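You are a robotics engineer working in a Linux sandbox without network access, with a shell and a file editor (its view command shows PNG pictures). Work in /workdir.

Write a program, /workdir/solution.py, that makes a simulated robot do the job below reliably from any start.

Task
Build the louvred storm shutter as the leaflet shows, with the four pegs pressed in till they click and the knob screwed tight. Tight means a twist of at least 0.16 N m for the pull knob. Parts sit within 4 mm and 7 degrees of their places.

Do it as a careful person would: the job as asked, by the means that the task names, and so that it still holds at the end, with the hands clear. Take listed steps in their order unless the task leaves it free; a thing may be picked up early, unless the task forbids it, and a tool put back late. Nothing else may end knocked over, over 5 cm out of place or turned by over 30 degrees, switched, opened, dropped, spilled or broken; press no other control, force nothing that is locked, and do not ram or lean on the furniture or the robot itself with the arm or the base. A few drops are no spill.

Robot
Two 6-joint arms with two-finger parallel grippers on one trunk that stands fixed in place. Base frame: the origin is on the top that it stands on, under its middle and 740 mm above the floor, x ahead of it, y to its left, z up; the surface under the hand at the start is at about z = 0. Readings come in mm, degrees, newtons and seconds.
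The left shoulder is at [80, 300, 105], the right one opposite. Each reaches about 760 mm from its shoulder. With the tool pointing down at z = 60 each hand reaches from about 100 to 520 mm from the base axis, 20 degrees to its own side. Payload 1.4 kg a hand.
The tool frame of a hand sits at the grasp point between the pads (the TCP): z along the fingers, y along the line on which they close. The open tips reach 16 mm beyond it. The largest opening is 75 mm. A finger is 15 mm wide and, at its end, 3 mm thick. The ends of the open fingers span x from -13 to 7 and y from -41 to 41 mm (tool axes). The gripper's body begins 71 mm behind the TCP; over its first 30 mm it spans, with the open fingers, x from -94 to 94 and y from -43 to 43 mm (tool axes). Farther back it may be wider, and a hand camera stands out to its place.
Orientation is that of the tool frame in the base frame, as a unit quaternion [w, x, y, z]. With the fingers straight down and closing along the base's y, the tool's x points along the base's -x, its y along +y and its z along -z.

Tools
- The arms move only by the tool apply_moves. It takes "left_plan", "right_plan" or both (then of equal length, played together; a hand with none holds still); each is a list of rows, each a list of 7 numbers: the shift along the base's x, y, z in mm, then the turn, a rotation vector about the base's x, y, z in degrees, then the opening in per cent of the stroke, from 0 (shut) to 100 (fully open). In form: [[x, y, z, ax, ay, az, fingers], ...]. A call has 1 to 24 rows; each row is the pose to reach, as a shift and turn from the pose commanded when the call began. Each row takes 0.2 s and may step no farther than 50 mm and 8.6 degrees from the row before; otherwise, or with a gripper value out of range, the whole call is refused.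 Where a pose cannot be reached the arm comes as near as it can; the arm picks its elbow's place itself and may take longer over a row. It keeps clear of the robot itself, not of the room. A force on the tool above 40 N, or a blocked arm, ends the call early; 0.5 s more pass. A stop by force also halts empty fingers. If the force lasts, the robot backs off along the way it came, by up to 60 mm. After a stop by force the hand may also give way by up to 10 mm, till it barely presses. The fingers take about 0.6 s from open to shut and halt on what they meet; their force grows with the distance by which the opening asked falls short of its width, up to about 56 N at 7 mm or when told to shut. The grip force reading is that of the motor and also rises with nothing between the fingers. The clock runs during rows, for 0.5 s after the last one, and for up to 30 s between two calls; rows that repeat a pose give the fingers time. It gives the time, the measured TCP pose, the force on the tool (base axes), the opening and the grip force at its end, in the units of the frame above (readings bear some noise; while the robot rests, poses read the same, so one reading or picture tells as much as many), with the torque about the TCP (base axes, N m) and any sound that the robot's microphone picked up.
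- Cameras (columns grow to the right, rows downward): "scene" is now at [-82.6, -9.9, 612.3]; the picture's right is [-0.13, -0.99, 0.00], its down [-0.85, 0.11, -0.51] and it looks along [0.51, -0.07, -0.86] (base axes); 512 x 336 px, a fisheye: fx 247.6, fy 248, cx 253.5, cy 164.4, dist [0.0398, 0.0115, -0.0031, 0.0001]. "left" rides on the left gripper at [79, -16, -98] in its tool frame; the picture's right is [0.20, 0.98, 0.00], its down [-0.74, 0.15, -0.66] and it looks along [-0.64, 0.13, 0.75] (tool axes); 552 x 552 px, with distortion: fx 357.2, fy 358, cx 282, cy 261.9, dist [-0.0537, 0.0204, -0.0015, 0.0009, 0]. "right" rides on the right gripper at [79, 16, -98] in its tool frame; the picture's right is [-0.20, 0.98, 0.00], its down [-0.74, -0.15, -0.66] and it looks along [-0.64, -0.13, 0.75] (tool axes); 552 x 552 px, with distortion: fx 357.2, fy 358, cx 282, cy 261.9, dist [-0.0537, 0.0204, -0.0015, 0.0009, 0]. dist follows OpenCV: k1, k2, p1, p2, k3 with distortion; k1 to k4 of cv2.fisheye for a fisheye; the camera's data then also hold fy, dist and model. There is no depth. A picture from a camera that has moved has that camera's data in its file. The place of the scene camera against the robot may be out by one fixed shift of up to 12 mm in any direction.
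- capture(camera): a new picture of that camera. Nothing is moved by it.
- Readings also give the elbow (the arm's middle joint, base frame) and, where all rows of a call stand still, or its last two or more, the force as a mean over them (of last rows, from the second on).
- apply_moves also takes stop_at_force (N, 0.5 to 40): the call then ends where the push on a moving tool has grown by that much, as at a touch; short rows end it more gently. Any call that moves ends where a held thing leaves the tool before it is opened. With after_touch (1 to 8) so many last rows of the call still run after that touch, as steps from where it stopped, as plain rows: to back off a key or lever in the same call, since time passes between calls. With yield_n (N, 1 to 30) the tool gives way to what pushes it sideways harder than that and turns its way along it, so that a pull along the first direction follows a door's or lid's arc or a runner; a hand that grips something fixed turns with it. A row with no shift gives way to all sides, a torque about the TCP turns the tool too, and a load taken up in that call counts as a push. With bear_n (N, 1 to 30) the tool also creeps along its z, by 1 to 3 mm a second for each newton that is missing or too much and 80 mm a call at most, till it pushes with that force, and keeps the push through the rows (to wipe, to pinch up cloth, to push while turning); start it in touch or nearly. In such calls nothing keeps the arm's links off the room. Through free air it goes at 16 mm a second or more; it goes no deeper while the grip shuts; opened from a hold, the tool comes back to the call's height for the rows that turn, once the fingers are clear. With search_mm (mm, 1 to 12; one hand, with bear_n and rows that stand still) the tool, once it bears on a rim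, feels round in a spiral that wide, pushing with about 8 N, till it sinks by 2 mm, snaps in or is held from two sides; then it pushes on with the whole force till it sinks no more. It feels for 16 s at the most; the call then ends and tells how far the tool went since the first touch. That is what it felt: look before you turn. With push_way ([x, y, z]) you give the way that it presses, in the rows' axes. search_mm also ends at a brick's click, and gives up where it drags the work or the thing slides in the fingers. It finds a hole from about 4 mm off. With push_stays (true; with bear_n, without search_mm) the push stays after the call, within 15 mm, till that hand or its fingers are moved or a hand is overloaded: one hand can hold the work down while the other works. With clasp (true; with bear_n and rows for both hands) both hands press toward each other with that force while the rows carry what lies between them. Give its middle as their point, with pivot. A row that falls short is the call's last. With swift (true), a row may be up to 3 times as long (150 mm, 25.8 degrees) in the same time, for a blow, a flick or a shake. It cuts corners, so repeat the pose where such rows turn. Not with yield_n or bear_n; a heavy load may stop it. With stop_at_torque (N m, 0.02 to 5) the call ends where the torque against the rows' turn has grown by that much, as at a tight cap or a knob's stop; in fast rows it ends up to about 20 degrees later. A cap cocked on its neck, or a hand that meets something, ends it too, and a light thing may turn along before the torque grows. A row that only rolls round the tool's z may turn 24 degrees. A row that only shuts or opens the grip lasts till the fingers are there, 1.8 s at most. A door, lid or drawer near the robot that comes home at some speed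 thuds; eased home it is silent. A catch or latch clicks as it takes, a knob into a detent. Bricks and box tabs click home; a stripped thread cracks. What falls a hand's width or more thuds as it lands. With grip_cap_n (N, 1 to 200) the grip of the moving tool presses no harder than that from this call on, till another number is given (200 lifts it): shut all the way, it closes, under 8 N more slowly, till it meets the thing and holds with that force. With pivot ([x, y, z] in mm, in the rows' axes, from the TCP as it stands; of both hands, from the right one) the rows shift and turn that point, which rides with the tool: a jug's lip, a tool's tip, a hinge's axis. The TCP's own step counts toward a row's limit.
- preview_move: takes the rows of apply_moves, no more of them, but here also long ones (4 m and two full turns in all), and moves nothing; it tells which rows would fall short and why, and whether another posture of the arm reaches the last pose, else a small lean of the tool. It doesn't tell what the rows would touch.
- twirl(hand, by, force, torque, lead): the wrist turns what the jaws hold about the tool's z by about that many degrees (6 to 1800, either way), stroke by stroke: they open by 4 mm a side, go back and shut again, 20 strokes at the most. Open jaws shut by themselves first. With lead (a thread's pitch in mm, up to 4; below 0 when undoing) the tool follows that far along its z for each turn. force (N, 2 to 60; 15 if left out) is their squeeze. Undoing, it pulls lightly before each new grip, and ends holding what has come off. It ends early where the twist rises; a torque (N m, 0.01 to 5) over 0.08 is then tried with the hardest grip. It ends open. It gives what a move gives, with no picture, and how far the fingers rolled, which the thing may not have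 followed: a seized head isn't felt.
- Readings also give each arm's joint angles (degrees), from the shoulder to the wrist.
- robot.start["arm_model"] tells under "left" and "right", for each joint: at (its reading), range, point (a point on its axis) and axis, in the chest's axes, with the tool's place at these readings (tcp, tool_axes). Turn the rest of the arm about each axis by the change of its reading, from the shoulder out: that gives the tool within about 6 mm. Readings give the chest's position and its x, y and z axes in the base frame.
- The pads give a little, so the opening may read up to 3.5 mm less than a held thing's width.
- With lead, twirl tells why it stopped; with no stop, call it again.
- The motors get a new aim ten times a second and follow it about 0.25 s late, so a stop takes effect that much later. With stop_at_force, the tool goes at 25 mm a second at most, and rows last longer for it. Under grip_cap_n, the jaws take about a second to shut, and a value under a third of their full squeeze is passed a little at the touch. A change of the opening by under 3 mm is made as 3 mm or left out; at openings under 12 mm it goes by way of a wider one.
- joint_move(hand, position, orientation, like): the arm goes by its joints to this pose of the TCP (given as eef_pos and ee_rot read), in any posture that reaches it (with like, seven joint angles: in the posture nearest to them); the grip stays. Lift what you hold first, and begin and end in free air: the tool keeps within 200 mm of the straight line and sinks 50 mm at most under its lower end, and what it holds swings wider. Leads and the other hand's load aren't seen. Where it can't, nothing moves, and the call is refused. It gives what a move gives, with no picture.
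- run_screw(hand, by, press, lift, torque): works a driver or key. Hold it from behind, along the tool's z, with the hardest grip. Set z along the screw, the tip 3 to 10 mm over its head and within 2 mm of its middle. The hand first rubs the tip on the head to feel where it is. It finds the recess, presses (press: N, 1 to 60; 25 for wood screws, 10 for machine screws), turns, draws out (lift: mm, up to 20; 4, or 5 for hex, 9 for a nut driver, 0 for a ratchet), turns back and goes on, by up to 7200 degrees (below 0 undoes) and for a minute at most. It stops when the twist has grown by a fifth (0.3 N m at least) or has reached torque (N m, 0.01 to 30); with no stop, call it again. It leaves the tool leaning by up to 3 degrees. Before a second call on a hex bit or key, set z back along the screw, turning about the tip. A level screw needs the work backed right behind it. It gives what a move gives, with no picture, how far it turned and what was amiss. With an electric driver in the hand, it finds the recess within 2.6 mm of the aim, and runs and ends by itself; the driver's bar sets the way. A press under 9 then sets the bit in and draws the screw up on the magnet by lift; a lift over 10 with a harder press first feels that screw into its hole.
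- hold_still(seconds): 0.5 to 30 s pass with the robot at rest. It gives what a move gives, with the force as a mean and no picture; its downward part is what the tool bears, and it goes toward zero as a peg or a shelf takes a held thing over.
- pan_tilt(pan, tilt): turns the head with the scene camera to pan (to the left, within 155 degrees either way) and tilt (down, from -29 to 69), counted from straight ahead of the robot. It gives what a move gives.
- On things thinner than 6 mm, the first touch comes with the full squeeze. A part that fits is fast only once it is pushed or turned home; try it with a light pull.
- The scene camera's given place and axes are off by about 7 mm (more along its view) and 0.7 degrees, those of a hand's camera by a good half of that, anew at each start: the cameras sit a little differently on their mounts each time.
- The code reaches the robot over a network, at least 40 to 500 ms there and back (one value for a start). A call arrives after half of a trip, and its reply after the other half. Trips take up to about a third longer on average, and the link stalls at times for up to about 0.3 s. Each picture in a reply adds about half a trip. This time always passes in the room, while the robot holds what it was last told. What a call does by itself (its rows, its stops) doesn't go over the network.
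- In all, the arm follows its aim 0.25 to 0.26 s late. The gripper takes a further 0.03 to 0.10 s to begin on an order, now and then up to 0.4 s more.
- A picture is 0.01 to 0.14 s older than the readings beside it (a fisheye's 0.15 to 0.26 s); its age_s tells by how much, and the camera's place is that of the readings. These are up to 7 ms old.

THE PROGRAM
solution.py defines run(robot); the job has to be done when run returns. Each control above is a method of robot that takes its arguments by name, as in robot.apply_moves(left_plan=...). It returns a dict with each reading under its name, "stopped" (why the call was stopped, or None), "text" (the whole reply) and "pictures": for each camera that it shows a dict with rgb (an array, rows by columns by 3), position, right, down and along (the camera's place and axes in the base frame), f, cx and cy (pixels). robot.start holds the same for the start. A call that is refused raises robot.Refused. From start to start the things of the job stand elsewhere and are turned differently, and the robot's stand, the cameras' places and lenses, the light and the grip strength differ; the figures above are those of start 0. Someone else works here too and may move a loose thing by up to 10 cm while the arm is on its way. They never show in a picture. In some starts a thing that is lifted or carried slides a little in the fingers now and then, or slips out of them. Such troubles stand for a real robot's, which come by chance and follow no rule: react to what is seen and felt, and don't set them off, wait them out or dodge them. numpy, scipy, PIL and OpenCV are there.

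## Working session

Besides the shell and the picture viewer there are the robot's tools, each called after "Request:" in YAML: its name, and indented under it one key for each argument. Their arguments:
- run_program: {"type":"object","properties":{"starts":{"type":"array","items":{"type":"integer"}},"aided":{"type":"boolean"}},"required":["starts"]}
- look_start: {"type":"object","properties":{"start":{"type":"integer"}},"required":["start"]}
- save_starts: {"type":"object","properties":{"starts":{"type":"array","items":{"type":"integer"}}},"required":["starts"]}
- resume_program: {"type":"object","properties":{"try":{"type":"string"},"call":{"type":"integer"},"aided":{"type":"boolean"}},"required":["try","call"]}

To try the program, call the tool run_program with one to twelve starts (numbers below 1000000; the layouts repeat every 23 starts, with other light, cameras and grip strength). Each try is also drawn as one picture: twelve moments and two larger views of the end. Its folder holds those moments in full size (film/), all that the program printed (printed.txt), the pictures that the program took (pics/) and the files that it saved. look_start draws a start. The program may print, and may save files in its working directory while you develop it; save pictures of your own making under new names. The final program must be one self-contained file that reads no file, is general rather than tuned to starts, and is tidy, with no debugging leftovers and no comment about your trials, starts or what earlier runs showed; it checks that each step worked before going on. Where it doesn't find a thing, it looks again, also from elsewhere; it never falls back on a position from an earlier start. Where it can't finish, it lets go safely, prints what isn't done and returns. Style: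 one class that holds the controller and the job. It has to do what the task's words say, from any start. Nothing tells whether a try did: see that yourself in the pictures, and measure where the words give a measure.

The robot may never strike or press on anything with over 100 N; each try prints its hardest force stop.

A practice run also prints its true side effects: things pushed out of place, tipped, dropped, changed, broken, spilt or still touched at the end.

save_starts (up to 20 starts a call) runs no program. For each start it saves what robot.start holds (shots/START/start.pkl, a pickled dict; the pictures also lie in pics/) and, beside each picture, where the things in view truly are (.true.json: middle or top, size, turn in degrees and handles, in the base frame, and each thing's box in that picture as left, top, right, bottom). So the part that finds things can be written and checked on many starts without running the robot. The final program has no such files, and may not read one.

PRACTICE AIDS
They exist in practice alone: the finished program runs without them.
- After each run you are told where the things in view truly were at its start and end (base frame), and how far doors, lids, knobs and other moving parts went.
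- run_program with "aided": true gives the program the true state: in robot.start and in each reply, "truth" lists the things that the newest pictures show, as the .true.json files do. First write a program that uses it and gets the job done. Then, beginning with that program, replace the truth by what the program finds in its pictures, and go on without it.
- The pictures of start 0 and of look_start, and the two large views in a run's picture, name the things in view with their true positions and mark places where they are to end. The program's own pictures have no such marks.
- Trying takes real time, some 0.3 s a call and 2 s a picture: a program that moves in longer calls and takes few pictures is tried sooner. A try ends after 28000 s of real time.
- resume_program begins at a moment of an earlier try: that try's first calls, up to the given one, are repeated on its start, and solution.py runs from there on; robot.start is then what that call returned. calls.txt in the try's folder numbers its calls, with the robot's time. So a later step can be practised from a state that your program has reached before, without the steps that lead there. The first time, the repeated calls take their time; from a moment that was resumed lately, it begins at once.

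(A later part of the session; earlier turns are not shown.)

```bash
cd /workdir/dev; ls -la; wc -l p*.py dbg.py; cat p1_geom.py p2_vision.py
```

```text
total 696
drwxr-xr-x 2 agent agent   4096 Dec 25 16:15 .
drwxr-xr-x 8 agent agent   4096 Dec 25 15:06 ..
-rw-r--r-- 1 agent agent   2821 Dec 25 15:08 ba.py
-rw-r--r-- 1 agent agent   3931 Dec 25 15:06 base.py
-rw-r--r-- 1 agent agent   1716 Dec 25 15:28 ctl0.py
-rw-r--r-- 1 agent agent   5457 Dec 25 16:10 dbg.py
-rw-r--r-- 1 agent agent    709 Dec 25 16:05 ds.py
-rw-r--r-- 1 agent agent   2161 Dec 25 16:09 dv.py
-rw-r--r-- 1 agent agent   2696 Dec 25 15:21 frame_ba.py
-rw-r--r-- 1 agent agent   1307 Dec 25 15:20 frame_fit.py
-rw-r--r-- 1 agent agent    681 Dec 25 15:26 grip.pkl
-rw-r--r-- 1 agent agent   1591 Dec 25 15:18 grip_ba.py
-rw-r--r-- 1 agent agent   4171 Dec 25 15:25 grip_fit.py
-rw-r--r-- 1 agent agent 233336 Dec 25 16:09 guard.pkl
-rw-r--r-- 1 agent agent   1937 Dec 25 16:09 guard.py
-rw-r--r-- 1 agent agent    926 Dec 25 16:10 guard2.py
-rw-r--r-- 1 agent agent   3271 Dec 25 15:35 kin_fit.py
-rw-r--r-- 1 agent agent   1012 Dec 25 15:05 kin_probe.py
-rw-r--r-- 1 agent agent    948 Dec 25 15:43 lagfit.py
-rw-r--r-- 1 agent agent    204 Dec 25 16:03 mk.sh
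-rw-r--r-- 1 agent agent   5633 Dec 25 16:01 p1_geom.py
-rw-r--r-- 1 agent agent  13827 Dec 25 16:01 p2_old.py
-rw-r--r-- 1 agent agent  13908 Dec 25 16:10 p2_vision.py
-rw-r--r-- 1 agent agent   3964 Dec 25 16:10 p3_things.py
-rw-r--r-- 1 agent agent   7792 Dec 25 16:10 p4_arm.py
-rw-r--r-- 1 agent agent  10338 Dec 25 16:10 p5_motion.py
-rw-r--r-- 1 agent agent   6192 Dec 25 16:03 p6_seeing.py
-rw-r--r-- 1 agent agent   8099 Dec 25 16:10 p7_job.py
-rw-r--r-- 1 agent agent   1186 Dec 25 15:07 sheet.py
-rw-r--r-- 1 agent agent    119 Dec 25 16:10 sub.py
-rw-r--r-- 1 agent agent    706 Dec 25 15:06 t1.py
-rw-r--r-- 1 agent agent    319 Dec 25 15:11 t2.py
-rw-r--r-- 1 agent agent   1701 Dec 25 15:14 t3.py
-rw-r--r-- 1 agent agent   1221 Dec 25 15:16 t4.py
-rw-r--r-- 1 agent agent    416 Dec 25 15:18 t5.py
-rw-r--r-- 1 agent agent    782 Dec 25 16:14 t6.py
-rw-r--r-- 1 agent agent   1112 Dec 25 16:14 t7.py
-rw-r--r-- 1 agent agent 222093 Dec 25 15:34 tour.pkl
-rw-r--r-- 1 agent agent   1129 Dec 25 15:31 tour.py
-rw-r--r-- 1 agent agent    812 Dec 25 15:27 truth.py
-rw-r--r-- 1 agent agent   1440 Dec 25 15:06 x1.py
-rw-r--r-- 1 agent agent   1541 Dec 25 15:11 x2.py
-rw-r--r-- 1 agent agent   1615 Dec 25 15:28 x3.py
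-rw-r--r-- 1 agent agent   1399 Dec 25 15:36 x4.py
-rw-r--r-- 1 agent agent   1406 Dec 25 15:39 x5.py
-rw-r--r-- 1 agent agent   1312 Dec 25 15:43 x6.py
-rw-r--r-- 1 agent agent    726 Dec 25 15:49 x7.py
-rw-r--r-- 1 agent agent   1261 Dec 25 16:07 x8.py
-rw-r--r-- 1 agent agent    547 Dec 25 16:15 x9.py
-rw-r--r-- 1 agent agent    739 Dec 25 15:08 zoom.py
  171 p1_geom.py
  257 p2_old.py
  255 p2_vision.py
   73 p3_things.py
  153 p4_arm.py
  209 p5_motion.py
  114 p6_seeing.py
  157 p7_job.py
   86 dbg.py
 1475 total
"""Builds the louvred storm shutter: seven slats, two cover strips, four pegs and the pull knob."""
import itertools
import math

import cv2
import numpy as np
from scipy.sparse.csgraph import dijkstra
from scipy.spatial import ConvexHull
from scipy.spatial.distance import cdist
from scipy.spatial.transform import Rotation

# ---------------------------------------------------------------- poses (4 x 4; mm and degrees)

X, Y, Z = np.eye(3)


def unit(v):
    return np.asarray(v, float) / np.linalg.norm(v)


def turn(rotvec):
    T = np.eye(4)
    T[:3, :3] = cv2.Rodrigues(np.radians(np.asarray(rotvec, float)))[0]
    return T


def shift(v):
    T = np.eye(4)
    T[:3, 3] = v
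    return T


def cross(a, b):
    return a[..., [1, 2, 0]] * b[..., [2, 0, 1]] - a[..., [2, 0, 1]] * b[..., [1, 2, 0]]


def pose_of(position, x, z):
    """The pose with this z axis whose x axis lies nearest to the given x."""
    z = unit(z)
    y = unit(cross(z, np.asarray(x, float)))
    T = shift(position)
    T[:3, :3] = np.column_stack([cross(y, z), y, z])
    return T


def inverse(T):
    I = np.eye(4)
    I[:3, :3] = T[:3, :3].T
    I[:3, 3] = -T[:3, :3].T @ T[:3, 3]
    return I


def apply(T, points):
    return np.asarray(points, float) @ T[:3, :3].T + T[:3, 3]


def nudged(T, step):
    """T shifted by step[:3] and turned about its origin by step[3:], both in the outer axes."""
    N = T.copy()
    N[:3, :3] = turn(step[3:])[:3, :3] @ T[:3, :3]
    N[:3, 3] += step[:3]
    return N


def gap(T, goal):
    """The step that nudges T onto goal."""
    rotvec = Rotation.from_matrix(goal[:3, :3] @ T[:3, :3].T).as_rotvec(degrees=True)
    return np.concatenate([goal[:3, 3] - T[:3, 3], rotvec])


def carried(offset):
    """Turns a step about one point into the same step about the point that lies offset from it."""
    A = np.eye(6)
    A[:3, 3:] = np.radians(cross(np.eye(3), offset)).T
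    return A


def spread(T, mm, degrees):
    """The covariance of a step, from its spreads along and about the axes of T."""
    R = np.kron(np.eye(2), T[:3, :3])
    return R @ np.diag(np.concatenate([np.broadcast_to(mm, 3), np.broadcast_to(degrees, 3)]) ** 2.0) @ R.T


def length(v):
    return float(np.linalg.norm(v))


def angle(a, b):
    return math.degrees(math.acos(max(-1.0, min(1.0, float(unit(a) @ unit(b))))))


def heading(v):
    return math.degrees(math.atan2(v[1], v[0]))


# ---------------------------------------------------------------- the arms

HANDS = ("left", "right")
SIDE = {"left": 1.0, "right": -1.0}
LIMITS = np.array([[-148, 173], [-88, 118], [2, 175], [-88, 88], [2, 178], [-118, 118]], float)
UPPER_ARM, FOREARM, WRIST_LINK, SHOULDER_OUT, ELBOW_STRAIGHT = 264.0, 252.25, 74.0, 20.0, 13.76
WRIST_IN_TOOL = np.array([-44.0, 0.0, -166.3])
DOWN = turn([0, 180, 0])


def arm_base(hand):
    return np.array([60.0, 300.0 * SIDE[hand], 105.0])


def arm_chain(hand, q):
    """For six joint angles: the tool's pose, a point on each joint's axis, and the axes."""
    s = SIDE[hand]
    azimuth = math.radians(-s * q[0])
    out = np.array([math.cos(azimuth), math.sin(azimuth), 0.0])
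    across = np.array([-out[1], out[0], 0.0])

    def rising(degrees):
        return out * math.cos(math.radians(degrees)) + Z * math.sin(math.radians(degrees))

    pitch = 90 - q[1] - q[2] - q[3]
    shoulder = arm_base(hand) + SHOULDER_OUT * out
    elbow = shoulder + UPPER_ARM * rising(90 - q[1])
    wrist = elbow + FOREARM * rising(90 + ELBOW_STRAIGHT - q[1] - q[2])
    centre = wrist + WRIST_LINK * rising(pitch)
    swing = rising(pitch + 90)
    T = np.eye(4)
    T[:3, :3] = np.column_stack([-swing, across, rising(pitch)])
    T = turn(swing * s * (q[4] - 90)) @ T @ turn(Z * -s * q[5])
    T[:3, 3] = centre - T[:3, :3] @ WRIST_IN_TOOL
    points = np.array([arm_base(hand), shoulder, elbow, wrist, centre, centre])
    return T, points, np.array([-s * Z, across, across, across, s * swing, -s * T[:3, 2]])


def forward(hand, q):
    return arm_chain(hand, q)[0]


def jacobian(hand, q):
    """The tool's step (see gap) for one degree of each joint."""
    T, points, axes = arm_chain(hand, q)
    return np.vstack([np.radians(cross(axes, T[:3, 3] - points)).T, axes.T])


def joints_for(hand, T):
    """The joint angles for a tool pose, or None beyond the arm's length."""
    s = SIDE[hand]
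    wx, wy, wz = apply(T, WRIST_IN_TOOL) - arm_base(hand)
    azimuth = math.atan2(wy, wx)
    out = np.array([math.cos(azimuth), math.sin(azimuth), 0.0])
    across = np.array([-out[1], out[0], 0.0])
    pitch = math.atan2(T[2, 2], T[:3, 2] @ out)
    pitch -= 2 * math.pi * (pitch > math.pi / 2)
    swing = -out * math.sin(pitch) + Z * math.cos(pitch)
    lean = math.degrees(math.asin(max(-1.0, min(1.0, T[:3, 2] @ across))))
    roll = math.degrees(math.atan2(T[:3, 1] @ swing, -T[:3, 0] @ swing))
    x = math.hypot(wx, wy) - SHOULDER_OUT - WRIST_LINK * math.cos(pitch)
    z = wz - WRIST_LINK * math.sin(pitch)
    cosine = (x * x + z * z - UPPER_ARM ** 2 - FOREARM ** 2) / (2 * UPPER_ARM * FOREARM)
    if abs(cosine) > 1:
        return None
    bend = math.acos(cosine)
    q2 = 90 - math.degrees(math.atan2(z, x) + math.atan2(FOREARM * math.sin(bend), UPPER_ARM + FOREARM * cosine))
    q3 = math.degrees(bend) + ELBOW_STRAIGHT
    return np.array([-s * math.degrees(azimuth), q2, q3, 90 - math.degrees(pitch) - q2 - q3, 90 + s * lean, -s * roll])


def joint_room(q):
    """Degrees to the nearest joint limit, or to an arm so straight that it is hard to steer."""
    if q is None:
        return -90.0
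    return float(min((q - LIMITS[:, 0]).min(), (LIMITS[:, 1] - q).min(), (q[2] - 24) / 2))


# ---------------------------------------------------------------- shapes and their fit to pictures

def box(x, y, z):
    return np.array(list(itertools.product(x, y, z)), float)


def prism(outline, x):
    return np.array([[a, y, z] for a in x for y, z in outline], float)


def lathe(profile, centre=(0, 0), sides=20):
    """The corners of a body turned about z; profile lists (radius, z)."""
    a = np.linspace(0, 2 * np.pi, sides, endpoint=False)
    grow = 2 / (1 + math.cos(math.pi / sides))
    return np.array([[centre[0] + r * grow * math.cos(t), centre[1] + r * grow * math.sin(t), z]
                     for r, z in profile for t in a])


class Shape:
    """A rigid thing of one colour: convex solids, their edges as points, and the rims of its holes."""

    def __init__(self, colour, solids, step=3.0, holes=(), enough=25):
        self.colour, self.corners, self.enough = colour, np.vstack(solids), enough
        self.radius = np.linalg.norm(self.corners, axis=1).max()
        self.boxes = np.array([[corners.min(0), corners.max(0)] for corners in solids])
        faces, samples = [], []
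        for corners in solids:
            hull = ConvexHull(corners)
            faces.append(np.unique(hull.equations.round(5), axis=0))
            for i, j in itertools.product(range(len(hull.simplices)), range(3)):
                k = hull.neighbors[i, j]
                n1, n2 = hull.equations[i, :3], hull.equations[k, :3]
                if k > i and n1 @ n2 < 0.999:
                    a, b = corners[np.delete(hull.simplices[i], j)]
                    count = max(1, round(length(b - a) / step))
                    samples += [[a + (b - a) * (n + 0.5) / count, unit(b - a), n1, n2] for n in range(count)]
        most = max(map(len, faces))
        self.planes = np.array([np.vstack([f] + [f[:1]] * (most - len(f))) for f in faces], np.float32)
        rims = []
        for centre, radius, up in holes:
            for t in np.linspace(0, 2 * np.pi, 16, endpoint=False):
                out = np.array([math.cos(t), math.sin(t), 0.0])
                rims.append([centre + radius * out, cross(Z, out), up * Z, -out])
        self.points, self.tangents, self.left, self.right = np.array(samples + rims).transpose(1, 0, 2)
        self.rim = np.arange(len(self.points)) >= len(samples)

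    def hit(self, T, origin, rays):
        """For each ray: how far it goes till it meets the shape at pose T, and the normal there."""
        normals = self.planes[..., :3] @ T[:3, :3].T.astype(np.float32)
        outside = (self.planes[..., :3] @ apply(inverse(T), origin) + self.planes[..., 3]).astype(np.float32)
        slope = np.einsum("sfk,mk->sfm", normals, rays.astype(np.float32), optimize=True)
        slope[np.abs(slope) < 1e-7] = 1e-7
        reach = -outside[..., None] / slope
        entry = np.where(slope < 0, reach, -np.inf)
        near, far = entry.max(1), np.where(slope > 0, reach, np.inf).min(1)
        near[(near > far) | (near < 0)] = np.inf
        solid, each = near.argmin(0), np.arange(len(rays))
        return near[solid, each], normals[solid, entry[solid, :, each].argmax(1)]


class Picture:
    """A camera's picture, balanced by the bench's colour, with the camera's lens and pose."""

    def __init__(self, data, pose, balance=None):
        self.pose, self.fisheye = pose, data["model"] == "fisheye"
        self.K = np.array([[data["f"], 0, data["cx"]], [0, data["fy"], data["cy"]], [0, 0, 1.0]])
        self.dist = np.asarray(data["dist"], float)
        self.rgb = cv2.GaussianBlur(data["rgb"].astype(np.float32), (0, 0), 0.6)
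        self.size = np.array(self.rgb.shape[1::-1])
        log = np.log(self.rgb + 4)
        red, blue = log[..., 0] - log[..., 1], log[..., 2] - log[..., 1]
        if balance is None:
            bench = (red > 0.15) & (red < 0.55) & (blue < -0.25) & (blue > -0.75)
            balance = (np.median(red[bench]) - 0.3, np.median(blue[bench]) + 0.39) if bench.any() else (0, 0)
        self.balance = balance
        self.red, self.blue, self.light = red - balance[0], blue - balance[1], log[..., 1]
        self.masks = {}

    def mask(self, colour):
        """How surely each pixel has this colour, from 0 to 1."""
        if colour not in self.masks:
            def over(value, threshold, width):
                return np.clip((value - threshold) / width + 0.5, 0, 1)
            red, blue = self.red, self.blue
            if colour == "teal":
                mask = over(-red, 0.36, 0.3)
            elif colour == "yellow":
                mask = over(-blue, 0.72, 0.25)
            elif colour == "brown":
                mask = over(red + 0.77 * blue, 0.075, 0.09) * over(red, 0.14, 0.1)
            elif colour == "white":
                mask = over(blue, -0.27, 0.14) * over(red, -0.16, 0.15) * over(-red, -0.2, 0.12)
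            else:
                mask = over(-self.light, -4.55, 0.3) * over(blue, -0.3, 0.15) * over(red, -0.25, 0.15)
            self.masks[colour] = mask.astype(np.float32)
        return self.masks[colour]

    def project(self, points):
        """Pixels of points given in the base frame; far outside the picture for what it cannot show."""
        p = apply(inverse(self.pose), points)
        ahead = np.maximum(p[..., 2], 1e-3)
        x, y = p[..., 0] / ahead, p[..., 1] / ahead
        r2, k = x * x + y * y + 1e-12, self.dist
        if self.fisheye:
            t = np.arctan(np.sqrt(r2))
            scale = t * (1 + k[0] * t ** 2 + k[1] * t ** 4 + k[2] * t ** 6 + k[3] * t ** 8) / np.sqrt(r2)
            x, y = x * scale, y * scale
        else:
            r2 = np.minimum(r2, 2.0)
            scale = 1 + k[0] * r2 + k[1] * r2 ** 2 + k[4] * r2 ** 3
            near = r2 < 2.0
            x, y = (x * scale + near * (2 * k[2] * x * y + k[3] * (r2 + 2 * x * x)),
                    y * scale + near * (2 * k[3] * x * y + k[2] * (r2 + 2 * y * y)))
        return np.stack([self.K[0, 0] * x + self.K[0, 2], self.K[1, 1] * y + self.K[1, 2]], -1)

    def rays(self, pixels):
        undistort = cv2.fisheye.undistortPoints if self.fisheye else cv2.undistortPoints
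        flat = undistort(np.asarray(pixels, float).reshape(-1, 1, 2), self.K, self.dist)[:, 0]
        rays = np.column_stack([flat, np.ones(len(flat))]) @ self.pose[:3, :3].T
        return rays / np.linalg.norm(rays, axis=1, keepdims=True)

    def on_level(self, pixels, z):
        """Where the sight lines of these pixels meet the height z."""
        rays, eye = self.rays(pixels), self.pose[:3, 3]
        return eye + rays * ((z - eye[2]) / np.minimum(rays[:, 2], -0.02))[:, None]

    def shows(self, pixels, border=3):
        return ((pixels >= border) & (pixels <= self.size - 1 - border)).all(-1)

    def sample(self, image, pixels):
        pixels = np.clip(pixels, -9, 9999).astype(np.float32)
        return cv2.remap(image, pixels[..., 0], pixels[..., 1], cv2.INTER_LINEAR, borderMode=cv2.BORDER_REPLICATE)

    def hidden(self, points, others, slack=1.0):
        """Which points lie behind one of the others, a list of (shape, pose)."""
        eye = self.pose[:3, 3]
        depth = np.linalg.norm(points - eye, axis=1)
        covered = np.zeros(len(points), bool)
        for shape, T in others:
            covered |= shape.hit(T, eye, (points - eye) / depth[:, None])[0] < depth - slack
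        return covered

    def edges(self, shape, T, others):
        """The edge points of the shape at T that can be seen: their indices and sides.

        The side is 1 or -1 for a point of the outline (which way the shape lies), and 0 for a crease.
        """
        eye = self.pose[:3, 3]
        points = apply(T, shape.points)
        depth = np.linalg.norm(points - eye, axis=1)
        sight = (points - eye) / depth[:, None]
        own = sight @ T[:3, :3]
        facing1, facing2 = (own * shape.left).sum(1), (own * shape.right).sum(1)
        sharp = (shape.left * shape.right).sum(1) < 0.6
        wanted = np.where(shape.rim, facing1 < -0.25, (facing1 * facing2 < 0) | (sharp & (facing1 < 0)))
        across = cross(sight, shape.tangents @ T[:3, :3].T)
        spread = np.linalg.norm(across, axis=1)
        index = np.flatnonzero(wanted & (spread > 0.15) & self.shows(self.project(points)))
        if not len(index):
            return index, index
        depth, points = depth[index], points[index]
        probes = sight[index] + np.array([-2.2, -0.4, 0.4, 2.2])[:, None, None] * (
            across[index] / spread[index, None] / self.K[0, 0])
        far, normal = shape.hit(T, eye, probes.reshape(-1, 3))
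        far, normal = far.reshape(4, -1), normal.reshape(4, -1, 3)
        met = np.isfinite(far)
        seen = (far[1:3] > depth - 2.5).any(0) & (far[1:3] > depth - 6).all(0) & met[1:3].any(0)
        outline = (met[0] == met[1]) & (met[2] == met[3]) & (met[1] != met[2])
        far = np.minimum(far, 1e5)
        crease = met.all(0) & ((normal[1] * normal[2]).sum(1) < 0.7) & (
            (normal[0] * normal[1]).sum(1) > 0.9) & ((normal[2] * normal[3]).sum(1) > 0.9)
        seen &= outline | (crease & (shape.colour != "dark")) | shape.rim[index]
        for other, U in others:
            near = other.hit(U, eye, probes[[0, 3]].reshape(-1, 3))[0].reshape(2, -1)
            seen &= (near > depth - 1.5).all(0)
            if other.colour == shape.colour:
                outline &= np.isinf(near).all(0)
        side = np.where(outline, np.where(met[2], 1, -1), 0)
        return index[seen], side[seen]

    def seek_edges(self, colour, pixels, across, side, reach):
        """Looks along each normal for the edge; gives its offset in pixels and how clear it is."""
        pitch = 0.5 if reach < 8 else 1.0
        wing = round(2 / pitch)
        offsets = np.arange(-round(reach / pitch) - wing - 1, round(reach / pitch) + wing + 2) * pitch
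        line = pixels[:, None] + offsets[:, None] * across[:, None]
        along = across[:, None, ::-1] * [1, -1]
        rgb = sum(self.sample(self.rgb, line + along * k) for k in (-1.2, 0, 1.2)) / 3
        member = sum(self.sample(self.mask(colour), line + along * k) for k in (-1.2, 0, 1.2)) / 3
        slope = np.linalg.norm(rgb[:, wing + 1:1 - wing] - rgb[:, wing - 1:-wing - 1], axis=2) / (2 * pitch)
        before, after = member[:, :-2 * wing], member[:, 2 * wing:]
        belongs = np.where(side[:, None] == 0, 0.7 * np.maximum(before, after), side[:, None] * (after - before))
        if reach < 6 and colour == "white":
            belongs = np.maximum(belongs, 0.4 * np.minimum(before, after))
        peak = (slope[:, 1:-1] >= slope[:, :-2]) & (slope[:, 1:-1] > slope[:, 2:])
        offsets = offsets[wing + 1:-wing - 1]
        clear = (np.maximum(belongs, 0) * slope ** 2 / (slope ** 2 + 30))[:, 1:-1] * peak
        clear *= self.shows(line[:, wing + 1:-wing - 1], 1)
        best, each = (clear * np.exp(-0.5 * (offsets / reach) ** 2)).argmax(1), np.arange(len(pixels))
        a, b, c = (slope[each, best + k] for k in range(3))
        between = np.clip(0.5 * (a - c) / np.minimum(a - 2 * b + c, -1e-6), -0.5, 0.5)
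        return offsets[best] + between * pitch, clear[each, best]

    def normals(self, points, tangents):
        """Pixels of edge points and the edges' normals in the picture."""
        pixels = self.project(points)
        run = self.project(points + 0.2 * tangents) - pixels
        run /= np.linalg.norm(run, axis=1, keepdims=True) + 1e-9
        return pixels, run[:, ::-1] * [-1, 1]

    def fit(self, shape, guess, doubt, others=(), reach=12.0, start=None):
        """Moves the shape onto the picture's edges; doubt is the covariance of the guess (see spread)."""
        T, trust = guess if start is None else start, np.linalg.inv(doubt)
        result = Fit(guess, np.zeros((6, 6)), 0, 0.0)
        reaches = [reach * 0.6 ** n for n in range(9) if reach * 0.6 ** n > 3] + [3.0, 2.0]
        seen_at = None
        for reach in reaches:
            if seen_at is None or np.abs(self.project(apply(T, shape.points[index])) - seen_at).max() > 2:
                index, side = self.edges(shape, T, others)
                if len(index) < 6:
                    return result
                seen_at = self.project(apply(T, shape.points[index]))
            use = (side != 0) | (reach < 6) | ((side != 0).sum() < 12)
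            local, tangents = shape.points[index[use]], shape.tangents[index[use]] @ T[:3, :3].T
            pixels, across = self.normals(apply(T, local), tangents)
            offset, clear = self.seek_edges(shape.colour, pixels, across, side[use], reach)
            found = pixels + across * offset[:, None]
            for scale in (0.5, 0.3, 0.2):
                points = apply(T, local)
                pixels = self.project(points)
                miss = ((found - pixels) * across).sum(1)
                rate = np.column_stack([((self.project(points + 0.1 * e) - pixels) * across).sum(1) * 10
                                        for e in np.eye(3)])
                J = np.hstack([rate, np.radians(cross(points - T[:3, 3], rate))])
                sigma = max(0.5, reach * scale)
                weight = clear * (clear > 0.12) / (1 + (miss / sigma) ** 2) ** 2 / sigma ** 2
                weight /= 2 + len(miss) / 60
                evidence = J.T @ (J * weight[:, None])
                T = nudged(T, np.linalg.solve(evidence + trust, J.T @ (weight * miss) + trust @ gap(T, guess)))
        good = (clear > 0.12) & (np.abs(miss) < 1.2)
        result = Fit(T, evidence, int(good.sum()), float(good.mean()))
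        result.marks = pixels, found, good, index[use], across
        return result


class Fit:
    """A fitted pose, the inverse covariance that the picture lends it, and the edge points that agree."""

    def __init__(self, pose, evidence, count, share):
        self.pose, self.evidence, self.count, self.share = pose, evidence, count, share

    def worth(self):
        return self.count * self.share
```

```bash
cd /workdir/dev; cat p3_things.py p4_arm.py
```

```text
# ---------------------------------------------------------------- the parts and the gripper

RAIL_TOP, COMB_TOP, COMB_FLOOR = 49.4, 41.6, 6.3
SLOT_PITCH, SLOT_LEAN = 34.0, 40.0
PEG_HOLES = [np.array([89.25 * a, 136.2 * b, COMB_TOP]) for a in (1, -1) for b in (1, -1)]
CAMERA_MOUNT = pose_of([78.6, 16.3, -97.9], [-0.203, 0.9792, 0], [-0.6432, -0.1333, 0.754])


def frame_shape():
    """The frame, its origin on the bench under its middle, its left end towards y."""
    def wall(slot, outline):
        return [(y - SLOT_PITCH * slot, z) for y, z in outline]

    upper = [(121.3, COMB_FLOOR - 0.01), (95.8, 36.7), (94.1, COMB_TOP)]
    lower = [(111.9, COMB_FLOOR - 0.01), (84.3, 39.2), (78.6, COMB_TOP)]
    teeth = [upper + [(149, 6), (149, COMB_TOP)], wall(6, lower) + [(-149, 6), (-149, COMB_TOP)]]
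    teeth += [wall(slot, lower) + wall(slot + 1, upper) for slot in range(6)]
    solids = []
    for s in (1, -1):
        comb = [s * 78.3, s * 101]
        solids += [box([s * 100.4, s * 115], [-170, 170], [0, RAIL_TOP]),
                   box([-115, 115], [s * 148.5, s * 170], [0, RAIL_TOP]), box(comb, [-149, 149], [0, COMB_FLOOR])]
        solids += [prism(tooth, comb) for tooth in teeth]
    return Shape("teal", solids, 4.0, [(hole, 4.4, 1) for hole in PEG_HOLES])


def gripper_solids(hand, width):
    """Fingers, carriage and body in the tool's frame; the left gripper mirrors the right one."""
    waist = [[-28.4, 0.8, -11.8], [6.7, 0.75, -11.8], [6.7, 7.5, -11.8], [-22.4, 4.8, -11.8]]
    tip = waist + [[6.7, 0, 15], [-4.2, 0, 15], [6.7, 2.8, 15], [-4.2, 2.8, 15], [-17, 0.05, 1]]
    solids = [box([-20, 6.7], np.array([-23.1, 35.4]) - width / 2, [-64, -70]), box([-94, 0], [-44, 37], [-70.8, -100])]
    for s, thick, top in ((1, 26.1, -62.2), (-1, 23.1, -65)):
        root = waist + [[6.7, 22.9, -48.6], [6.7, thick, -56.6], [6.7, thick, top], [6.7, 4.1, top],
                        [-62.3, 3.15, -48.8], [-72.3, 4.65, top], [-30, thick - 2, top]]
        solids += [(np.array(piece) + Y * width / 2) * [1, s, 1] for piece in (tip, root)]
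    return [solid * [1, -SIDE[hand], 1] for solid in solids]


def nominal_mount(hand):
    return CAMERA_MOUNT if hand == "right" else np.diag([1, -1, 1, 1.0]) @ CAMERA_MOUNT @ np.diag([-1, 1, 1, 1.0])


FRAME = frame_shape()
SLAT = Shape("white", [box([-98.5, 98.5], [-3, 3], [-20.5, 20.5])])
STRIP = Shape("yellow", [box([-147, 147], [-10, 10], [-6, 6])], 3.0,
              [(np.array([x, 0, 6.0 * up]), 4.4, up) for x in (-136.2, 136.2) for up in (1, -1)])
PEG = Shape("brown", [lathe([(8, -8), (8, 8)]), lathe([(4, -33), (4, -8)])], 1.5)
KNOB = Shape("yellow", [lathe([(14, -14), (14, 14)])], 2.0)
HOLDER = Shape("pale", [box([-70, 70], [-111, 111], [0, 22])])
REST = Shape("pale", [box([-98, 98], [-50, 50], [0, 14])])
BLOCK = Shape("pale", [box([-95, 95], [-25, 25], [0, 22])])
LEAFLET = Shape("white", [box([-97, 97], [-210, 210], [0, 265])], 10.0)
TRUNK = Shape("dark", [box([-120, 40], [-58, 58], [0, 700])]
              + [box([-8, 128], [y - 68, y + 68], [0, 88]) for y in (-300, 300)]
              + [box([10, 110], [y - 114, y + 114], [0, 34]) for y in (-300, 300)], 100.0)

TIP_CORNERS = np.array([[6.7, 0, 15], [-4.2, 0, 15], [-17, 0, 1]])
PAD = np.array([0, 0, 9.0])


def pinch(spot, down, along, pitch, depth):
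    """The tool pose that reaches depth beyond spot, its camera towards along, and raised by pitch."""
    c, s = math.cos(math.radians(pitch)), math.sin(math.radians(pitch))
    T = pose_of(spot, along * c - down * s, down * c + along * s) @ shift(-PAD)
    return shift(down * (depth - ((apply(T, TIP_CORNERS) - spot) @ down).max())) @ T


def slat_grasps():
    """Grasps (cost, tool pose in the slat's frame, width) of its faces, from either long edge."""
    return [((pitch + 5) ** 2 / 500, pinch(43.5 * X * end + 20.5 * Z * edge, -Z * edge, X * end, pitch, 16), 6.0)
            for edge in (1, -1) for end in (1, -1) for pitch in range(-50, 31, 10)]


# ---------------------------------------------------------------- what is known of an arm and of the room

FINGER_BALLS = np.array([[5.3, 13.6, 1.4], [1.2, 13.6, 1.4], [-3.4, 13.6, 1.4], [4.6, 7, 2.1], [-2, 7, 2.1], [-9, 7, 1.8],
                         [4, 0, 2.7], [-6, 0, 2.5], [-15, 0, 2], [3.3, -9, 3.5], [-10, -9, 3.1], [-22.5, -9, 2.4],
                         [1.2, -20, 5.5], [-14, -20, 4.5], [-32, -20, 2.5], [-1.5, -32, 8], [-22, -32, 6],
                         [-43, -32, 2.5], [-4.5, -46, 11], [-28, -46, 9], [-56, -46, 3], [-6, -58, 13], [-35, -58, 11],
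                         [-68, -61, 3.5]])
BODY_BALLS = np.array([[x, y, -87, 17] for x in (-16, -47, -78) for y in (-28, 0, 28)]
                      + [[-88, y, -77, 6] for y in (-36, 0, 36)]
                      + [[-44, 0, z, 38] for z in (-118, -145, -172)]
                      + [[15, 0, -115, 20], [48, 0, -115, 20], [79, 16, -98, 20], [90, 16, -110, 20]], float)
TOOL_BALLS = 2 * len(FINGER_BALLS) + len(BODY_BALLS)
LINK_BALLS = [(4, 3, 0.5, 36), (4, 3, 1, 38), (3, 2, 0.2, 34), (3, 2, 0.4, 34), (3, 2, 0.6, 36), (3, 2, 0.8, 42),
              (3, 2, 1, 50), (2, 1, 0.25, 42), (2, 1, 0.5, 40), (2, 1, 0.75, 40), (2, 1, 1, 48)]


def gravity_torques(hand, q):
    """The torque (N m) that the arm's weight puts on each joint."""
    T, points, axes = arm_chain(hand, q)
    centres = np.vstack([(points[1:4] + points[2:5]) / 2, points[4], apply(T, [0, 0, -110])])
    weights = np.triu(np.ones((6, 5)), -1) * [1.2, 1.0, 0.45, 0.4, 0.9] * -9.81e-3
    moments = weights @ centres - weights.sum(1)[:, None] * points
    return (cross(moments, Z) * axes).sum(1)


class Thing:
    """Something on the bench: its shape and where it is taken to be."""

    def __init__(self, shape, pose):
        self.shape, self.pose = shape, pose


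class Arm:
    """An arm's readings, command and load, with running estimates of its friction and of its errors.

    The errors are the state of a Kalman filter, six numbers each: joint offsets, a share of them that
    changes with posture, the joints' give under gravity, the step of the base and the step of the tool.
    """
    SPREADS = np.array([[1.5] * 6, [0.12] * 6, [0.01, 0.08, 0.08, 0.25, 0.3, 0.1], [10, 10, 5, 1, 1, 1],
                        [1, 1, 1, 0.3, 0.3, 0.3]])
    FRICTION = np.array([0.46, 0.45, 1.0, 1.45, 1.25, 1.0])
    SAG = np.array([0, -0.17, -0.17, 0, 0, 0])
    BACKLASH = np.array([0.18, 0.06, 0.04, 0.06, 0.08, 0.06])

    def __init__(self, hand):
        self.hand, self.mount = hand, nominal_mount(hand)
        self.errors, self.doubt = np.zeros((5, 6)), np.diag(self.SPREADS.ravel() ** 2)
        self.errors[2, 3:5] = 0.55
        self.base = self.tool = np.eye(4)
        self.q = self.aim = self.load = self.hold = None
        self.way, self.extra_lag = np.zeros(6), np.zeros((2, 6))
        self.width = self.opening = 75.0
        self.aim_known, self.barred = False, []

    def read(self, q, width):
        moved = np.abs(q - (q if self.q is None else self.q)).sum()
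        if moved > 0.3:
            keep = np.ones((5, 6))
            keep[1] = 0.8 * math.exp(-moved / 60)
            self.errors *= keep
            self.doubt *= np.outer(keep, keep)
            self.doubt += np.diag(((1 - keep ** 2) * self.SPREADS ** 2).ravel())
        self.q, self.width = q, width
        self.carry()

    def carry(self):
        if self.load:
            self.load.pose = self.pose() @ self.hold

    def bend(self, q):
        offset, drift, give = self.errors[:3]
        return offset + drift + give * gravity_torques(self.hand, q + offset) - self.BACKLASH * self.way

    def pose(self):
        return self.base @ forward(self.hand, self.q + self.bend(self.q)) @ self.tool

    def joints(self, T, rough=False):
        """The readings at which the tool truly has this pose, or None."""
        q = joints_for(self.hand, inverse(self.base) @ T @ inverse(self.tool))
        if q is None:
            return None
        return q - (self.errors[0] if rough else self.bend(q - self.errors[0]))

    def slopes(self, point):
        """The step, about this point, that the tool makes for one unit of each error."""
        T = self.pose()
        J = jacobian(self.hand, self.q + self.errors[0])
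        return carried(point - T[:3, 3]) @ np.hstack([
            J, J, J * gravity_torques(self.hand, self.q), carried(T[:3, 3] - arm_base(self.hand)),
            np.kron(np.eye(2), T[:3, :3])])

    def correct(self, change):
        self.errors += change.reshape(5, 6)
        self.base = nudged(shift(arm_base(self.hand)), self.errors[3]) @ shift(-arm_base(self.hand))
        self.tool = nudged(np.eye(4), self.errors[4])
        self.carry()

    def lag(self, q, way):
        """By how much each joint's command has to lead it when it turns that way."""
        friction = self.FRICTION + [0, 0.115 * abs(gravity_torques(self.hand, q)[1]), 0, 0, 0, 0]
        return self.SAG + way * (friction + np.where(way > 0, *self.extra_lag))

    def learn_lag(self, goal, moving):
        short = np.clip((goal - self.q) * self.way, -0.4, 0.4) * moving
        self.extra_lag += 0.55 * short * np.array([self.way > 0, self.way < 0])
        self.extra_lag = np.clip(self.extra_lag, -0.6 * self.FRICTION, 0.9 * self.FRICTION)

    def balls(self, q, width, load=None):
        """Balls (x, y, z, radius) that fill the gripper, the arm and, last, the load (shape, pose in hand)."""
        T, points, _ = arm_chain(self.hand, q + self.errors[0] + self.errors[1])
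        x, z, r = FINGER_BALLS.T
        tool = np.vstack([np.column_stack([x, s * (width / 2 + r), z, r]) for s in (1, -1)]
                         + [BODY_BALLS * [1, -SIDE[self.hand], 1, 1]])
        tool[:, :3] = apply(T @ self.tool, tool[:, :3])
        balls = [tool, [[*(points[a] + (points[b] - points[a]) * f), r] for a, b, f, r in LINK_BALLS]]
        if load:
            outline = apply(T @ self.tool @ load[1], load[0].points[::1 + len(load[0].points) // 30])
            balls.append(np.column_stack([outline, np.zeros(len(outline))]))
        balls = np.vstack(balls)
        balls[:, :3] = apply(self.base, balls[:, :3])
        return balls

    def cargo(self):
        return self.load and (self.load.shape, self.hold)


class Room:
    """The obstacles that one arm has to mind: boxes round things, the bench, and balls of the other arm."""

    def __init__(self, arm, things, balls=None):
        boxes = [(inverse(thing.pose), low, high) for thing in things for low, high in thing.shape.boxes]
        self.axes = np.vstack([T[:3, :3] for T, _, _ in boxes]).T
        self.middles = np.concatenate([(low + high) / 2 - T[:3, 3] for T, low, high in boxes])
        self.halves = np.concatenate([(high - low) / 2 for _, low, high in boxes])
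        self.arm, self.other = arm, balls

    def distances(self, points):
        """From each point to the nearest box; below zero within one."""
        beyond = (np.abs(points @ self.axes - self.middles) - self.halves).reshape(len(points), -1, 3)
        return (np.sqrt((np.maximum(beyond, 0) ** 2).sum(2)) + np.minimum(beyond.max(2), 0)).min(1)

    def clearance(self, q, width, load=None):
        balls = self.arm.balls(q, width, load)
        arm_end = TOOL_BALLS + len(LINK_BALLS)
        own, moving = balls[arm_end - 3:arm_end], np.delete(balls, range(TOOL_BALLS, arm_end), 0)
        free = np.delete(balls, [arm_end - 2, arm_end - 1], 0)
        gaps = [np.minimum(self.distances(free[:, :3]), free[:, 2]) - free[:, 3],
                cdist(moving[:, :3], own[:, :3]) - moving[:, 3:] - own[:, 3] - 20]
        if self.other is not None:
            gaps.append(cdist(balls[:, :3], self.other[:, :3]) - balls[:, 3:] - self.other[:, 3] - 12)
        return float(min(g.min() for g in gaps))
```

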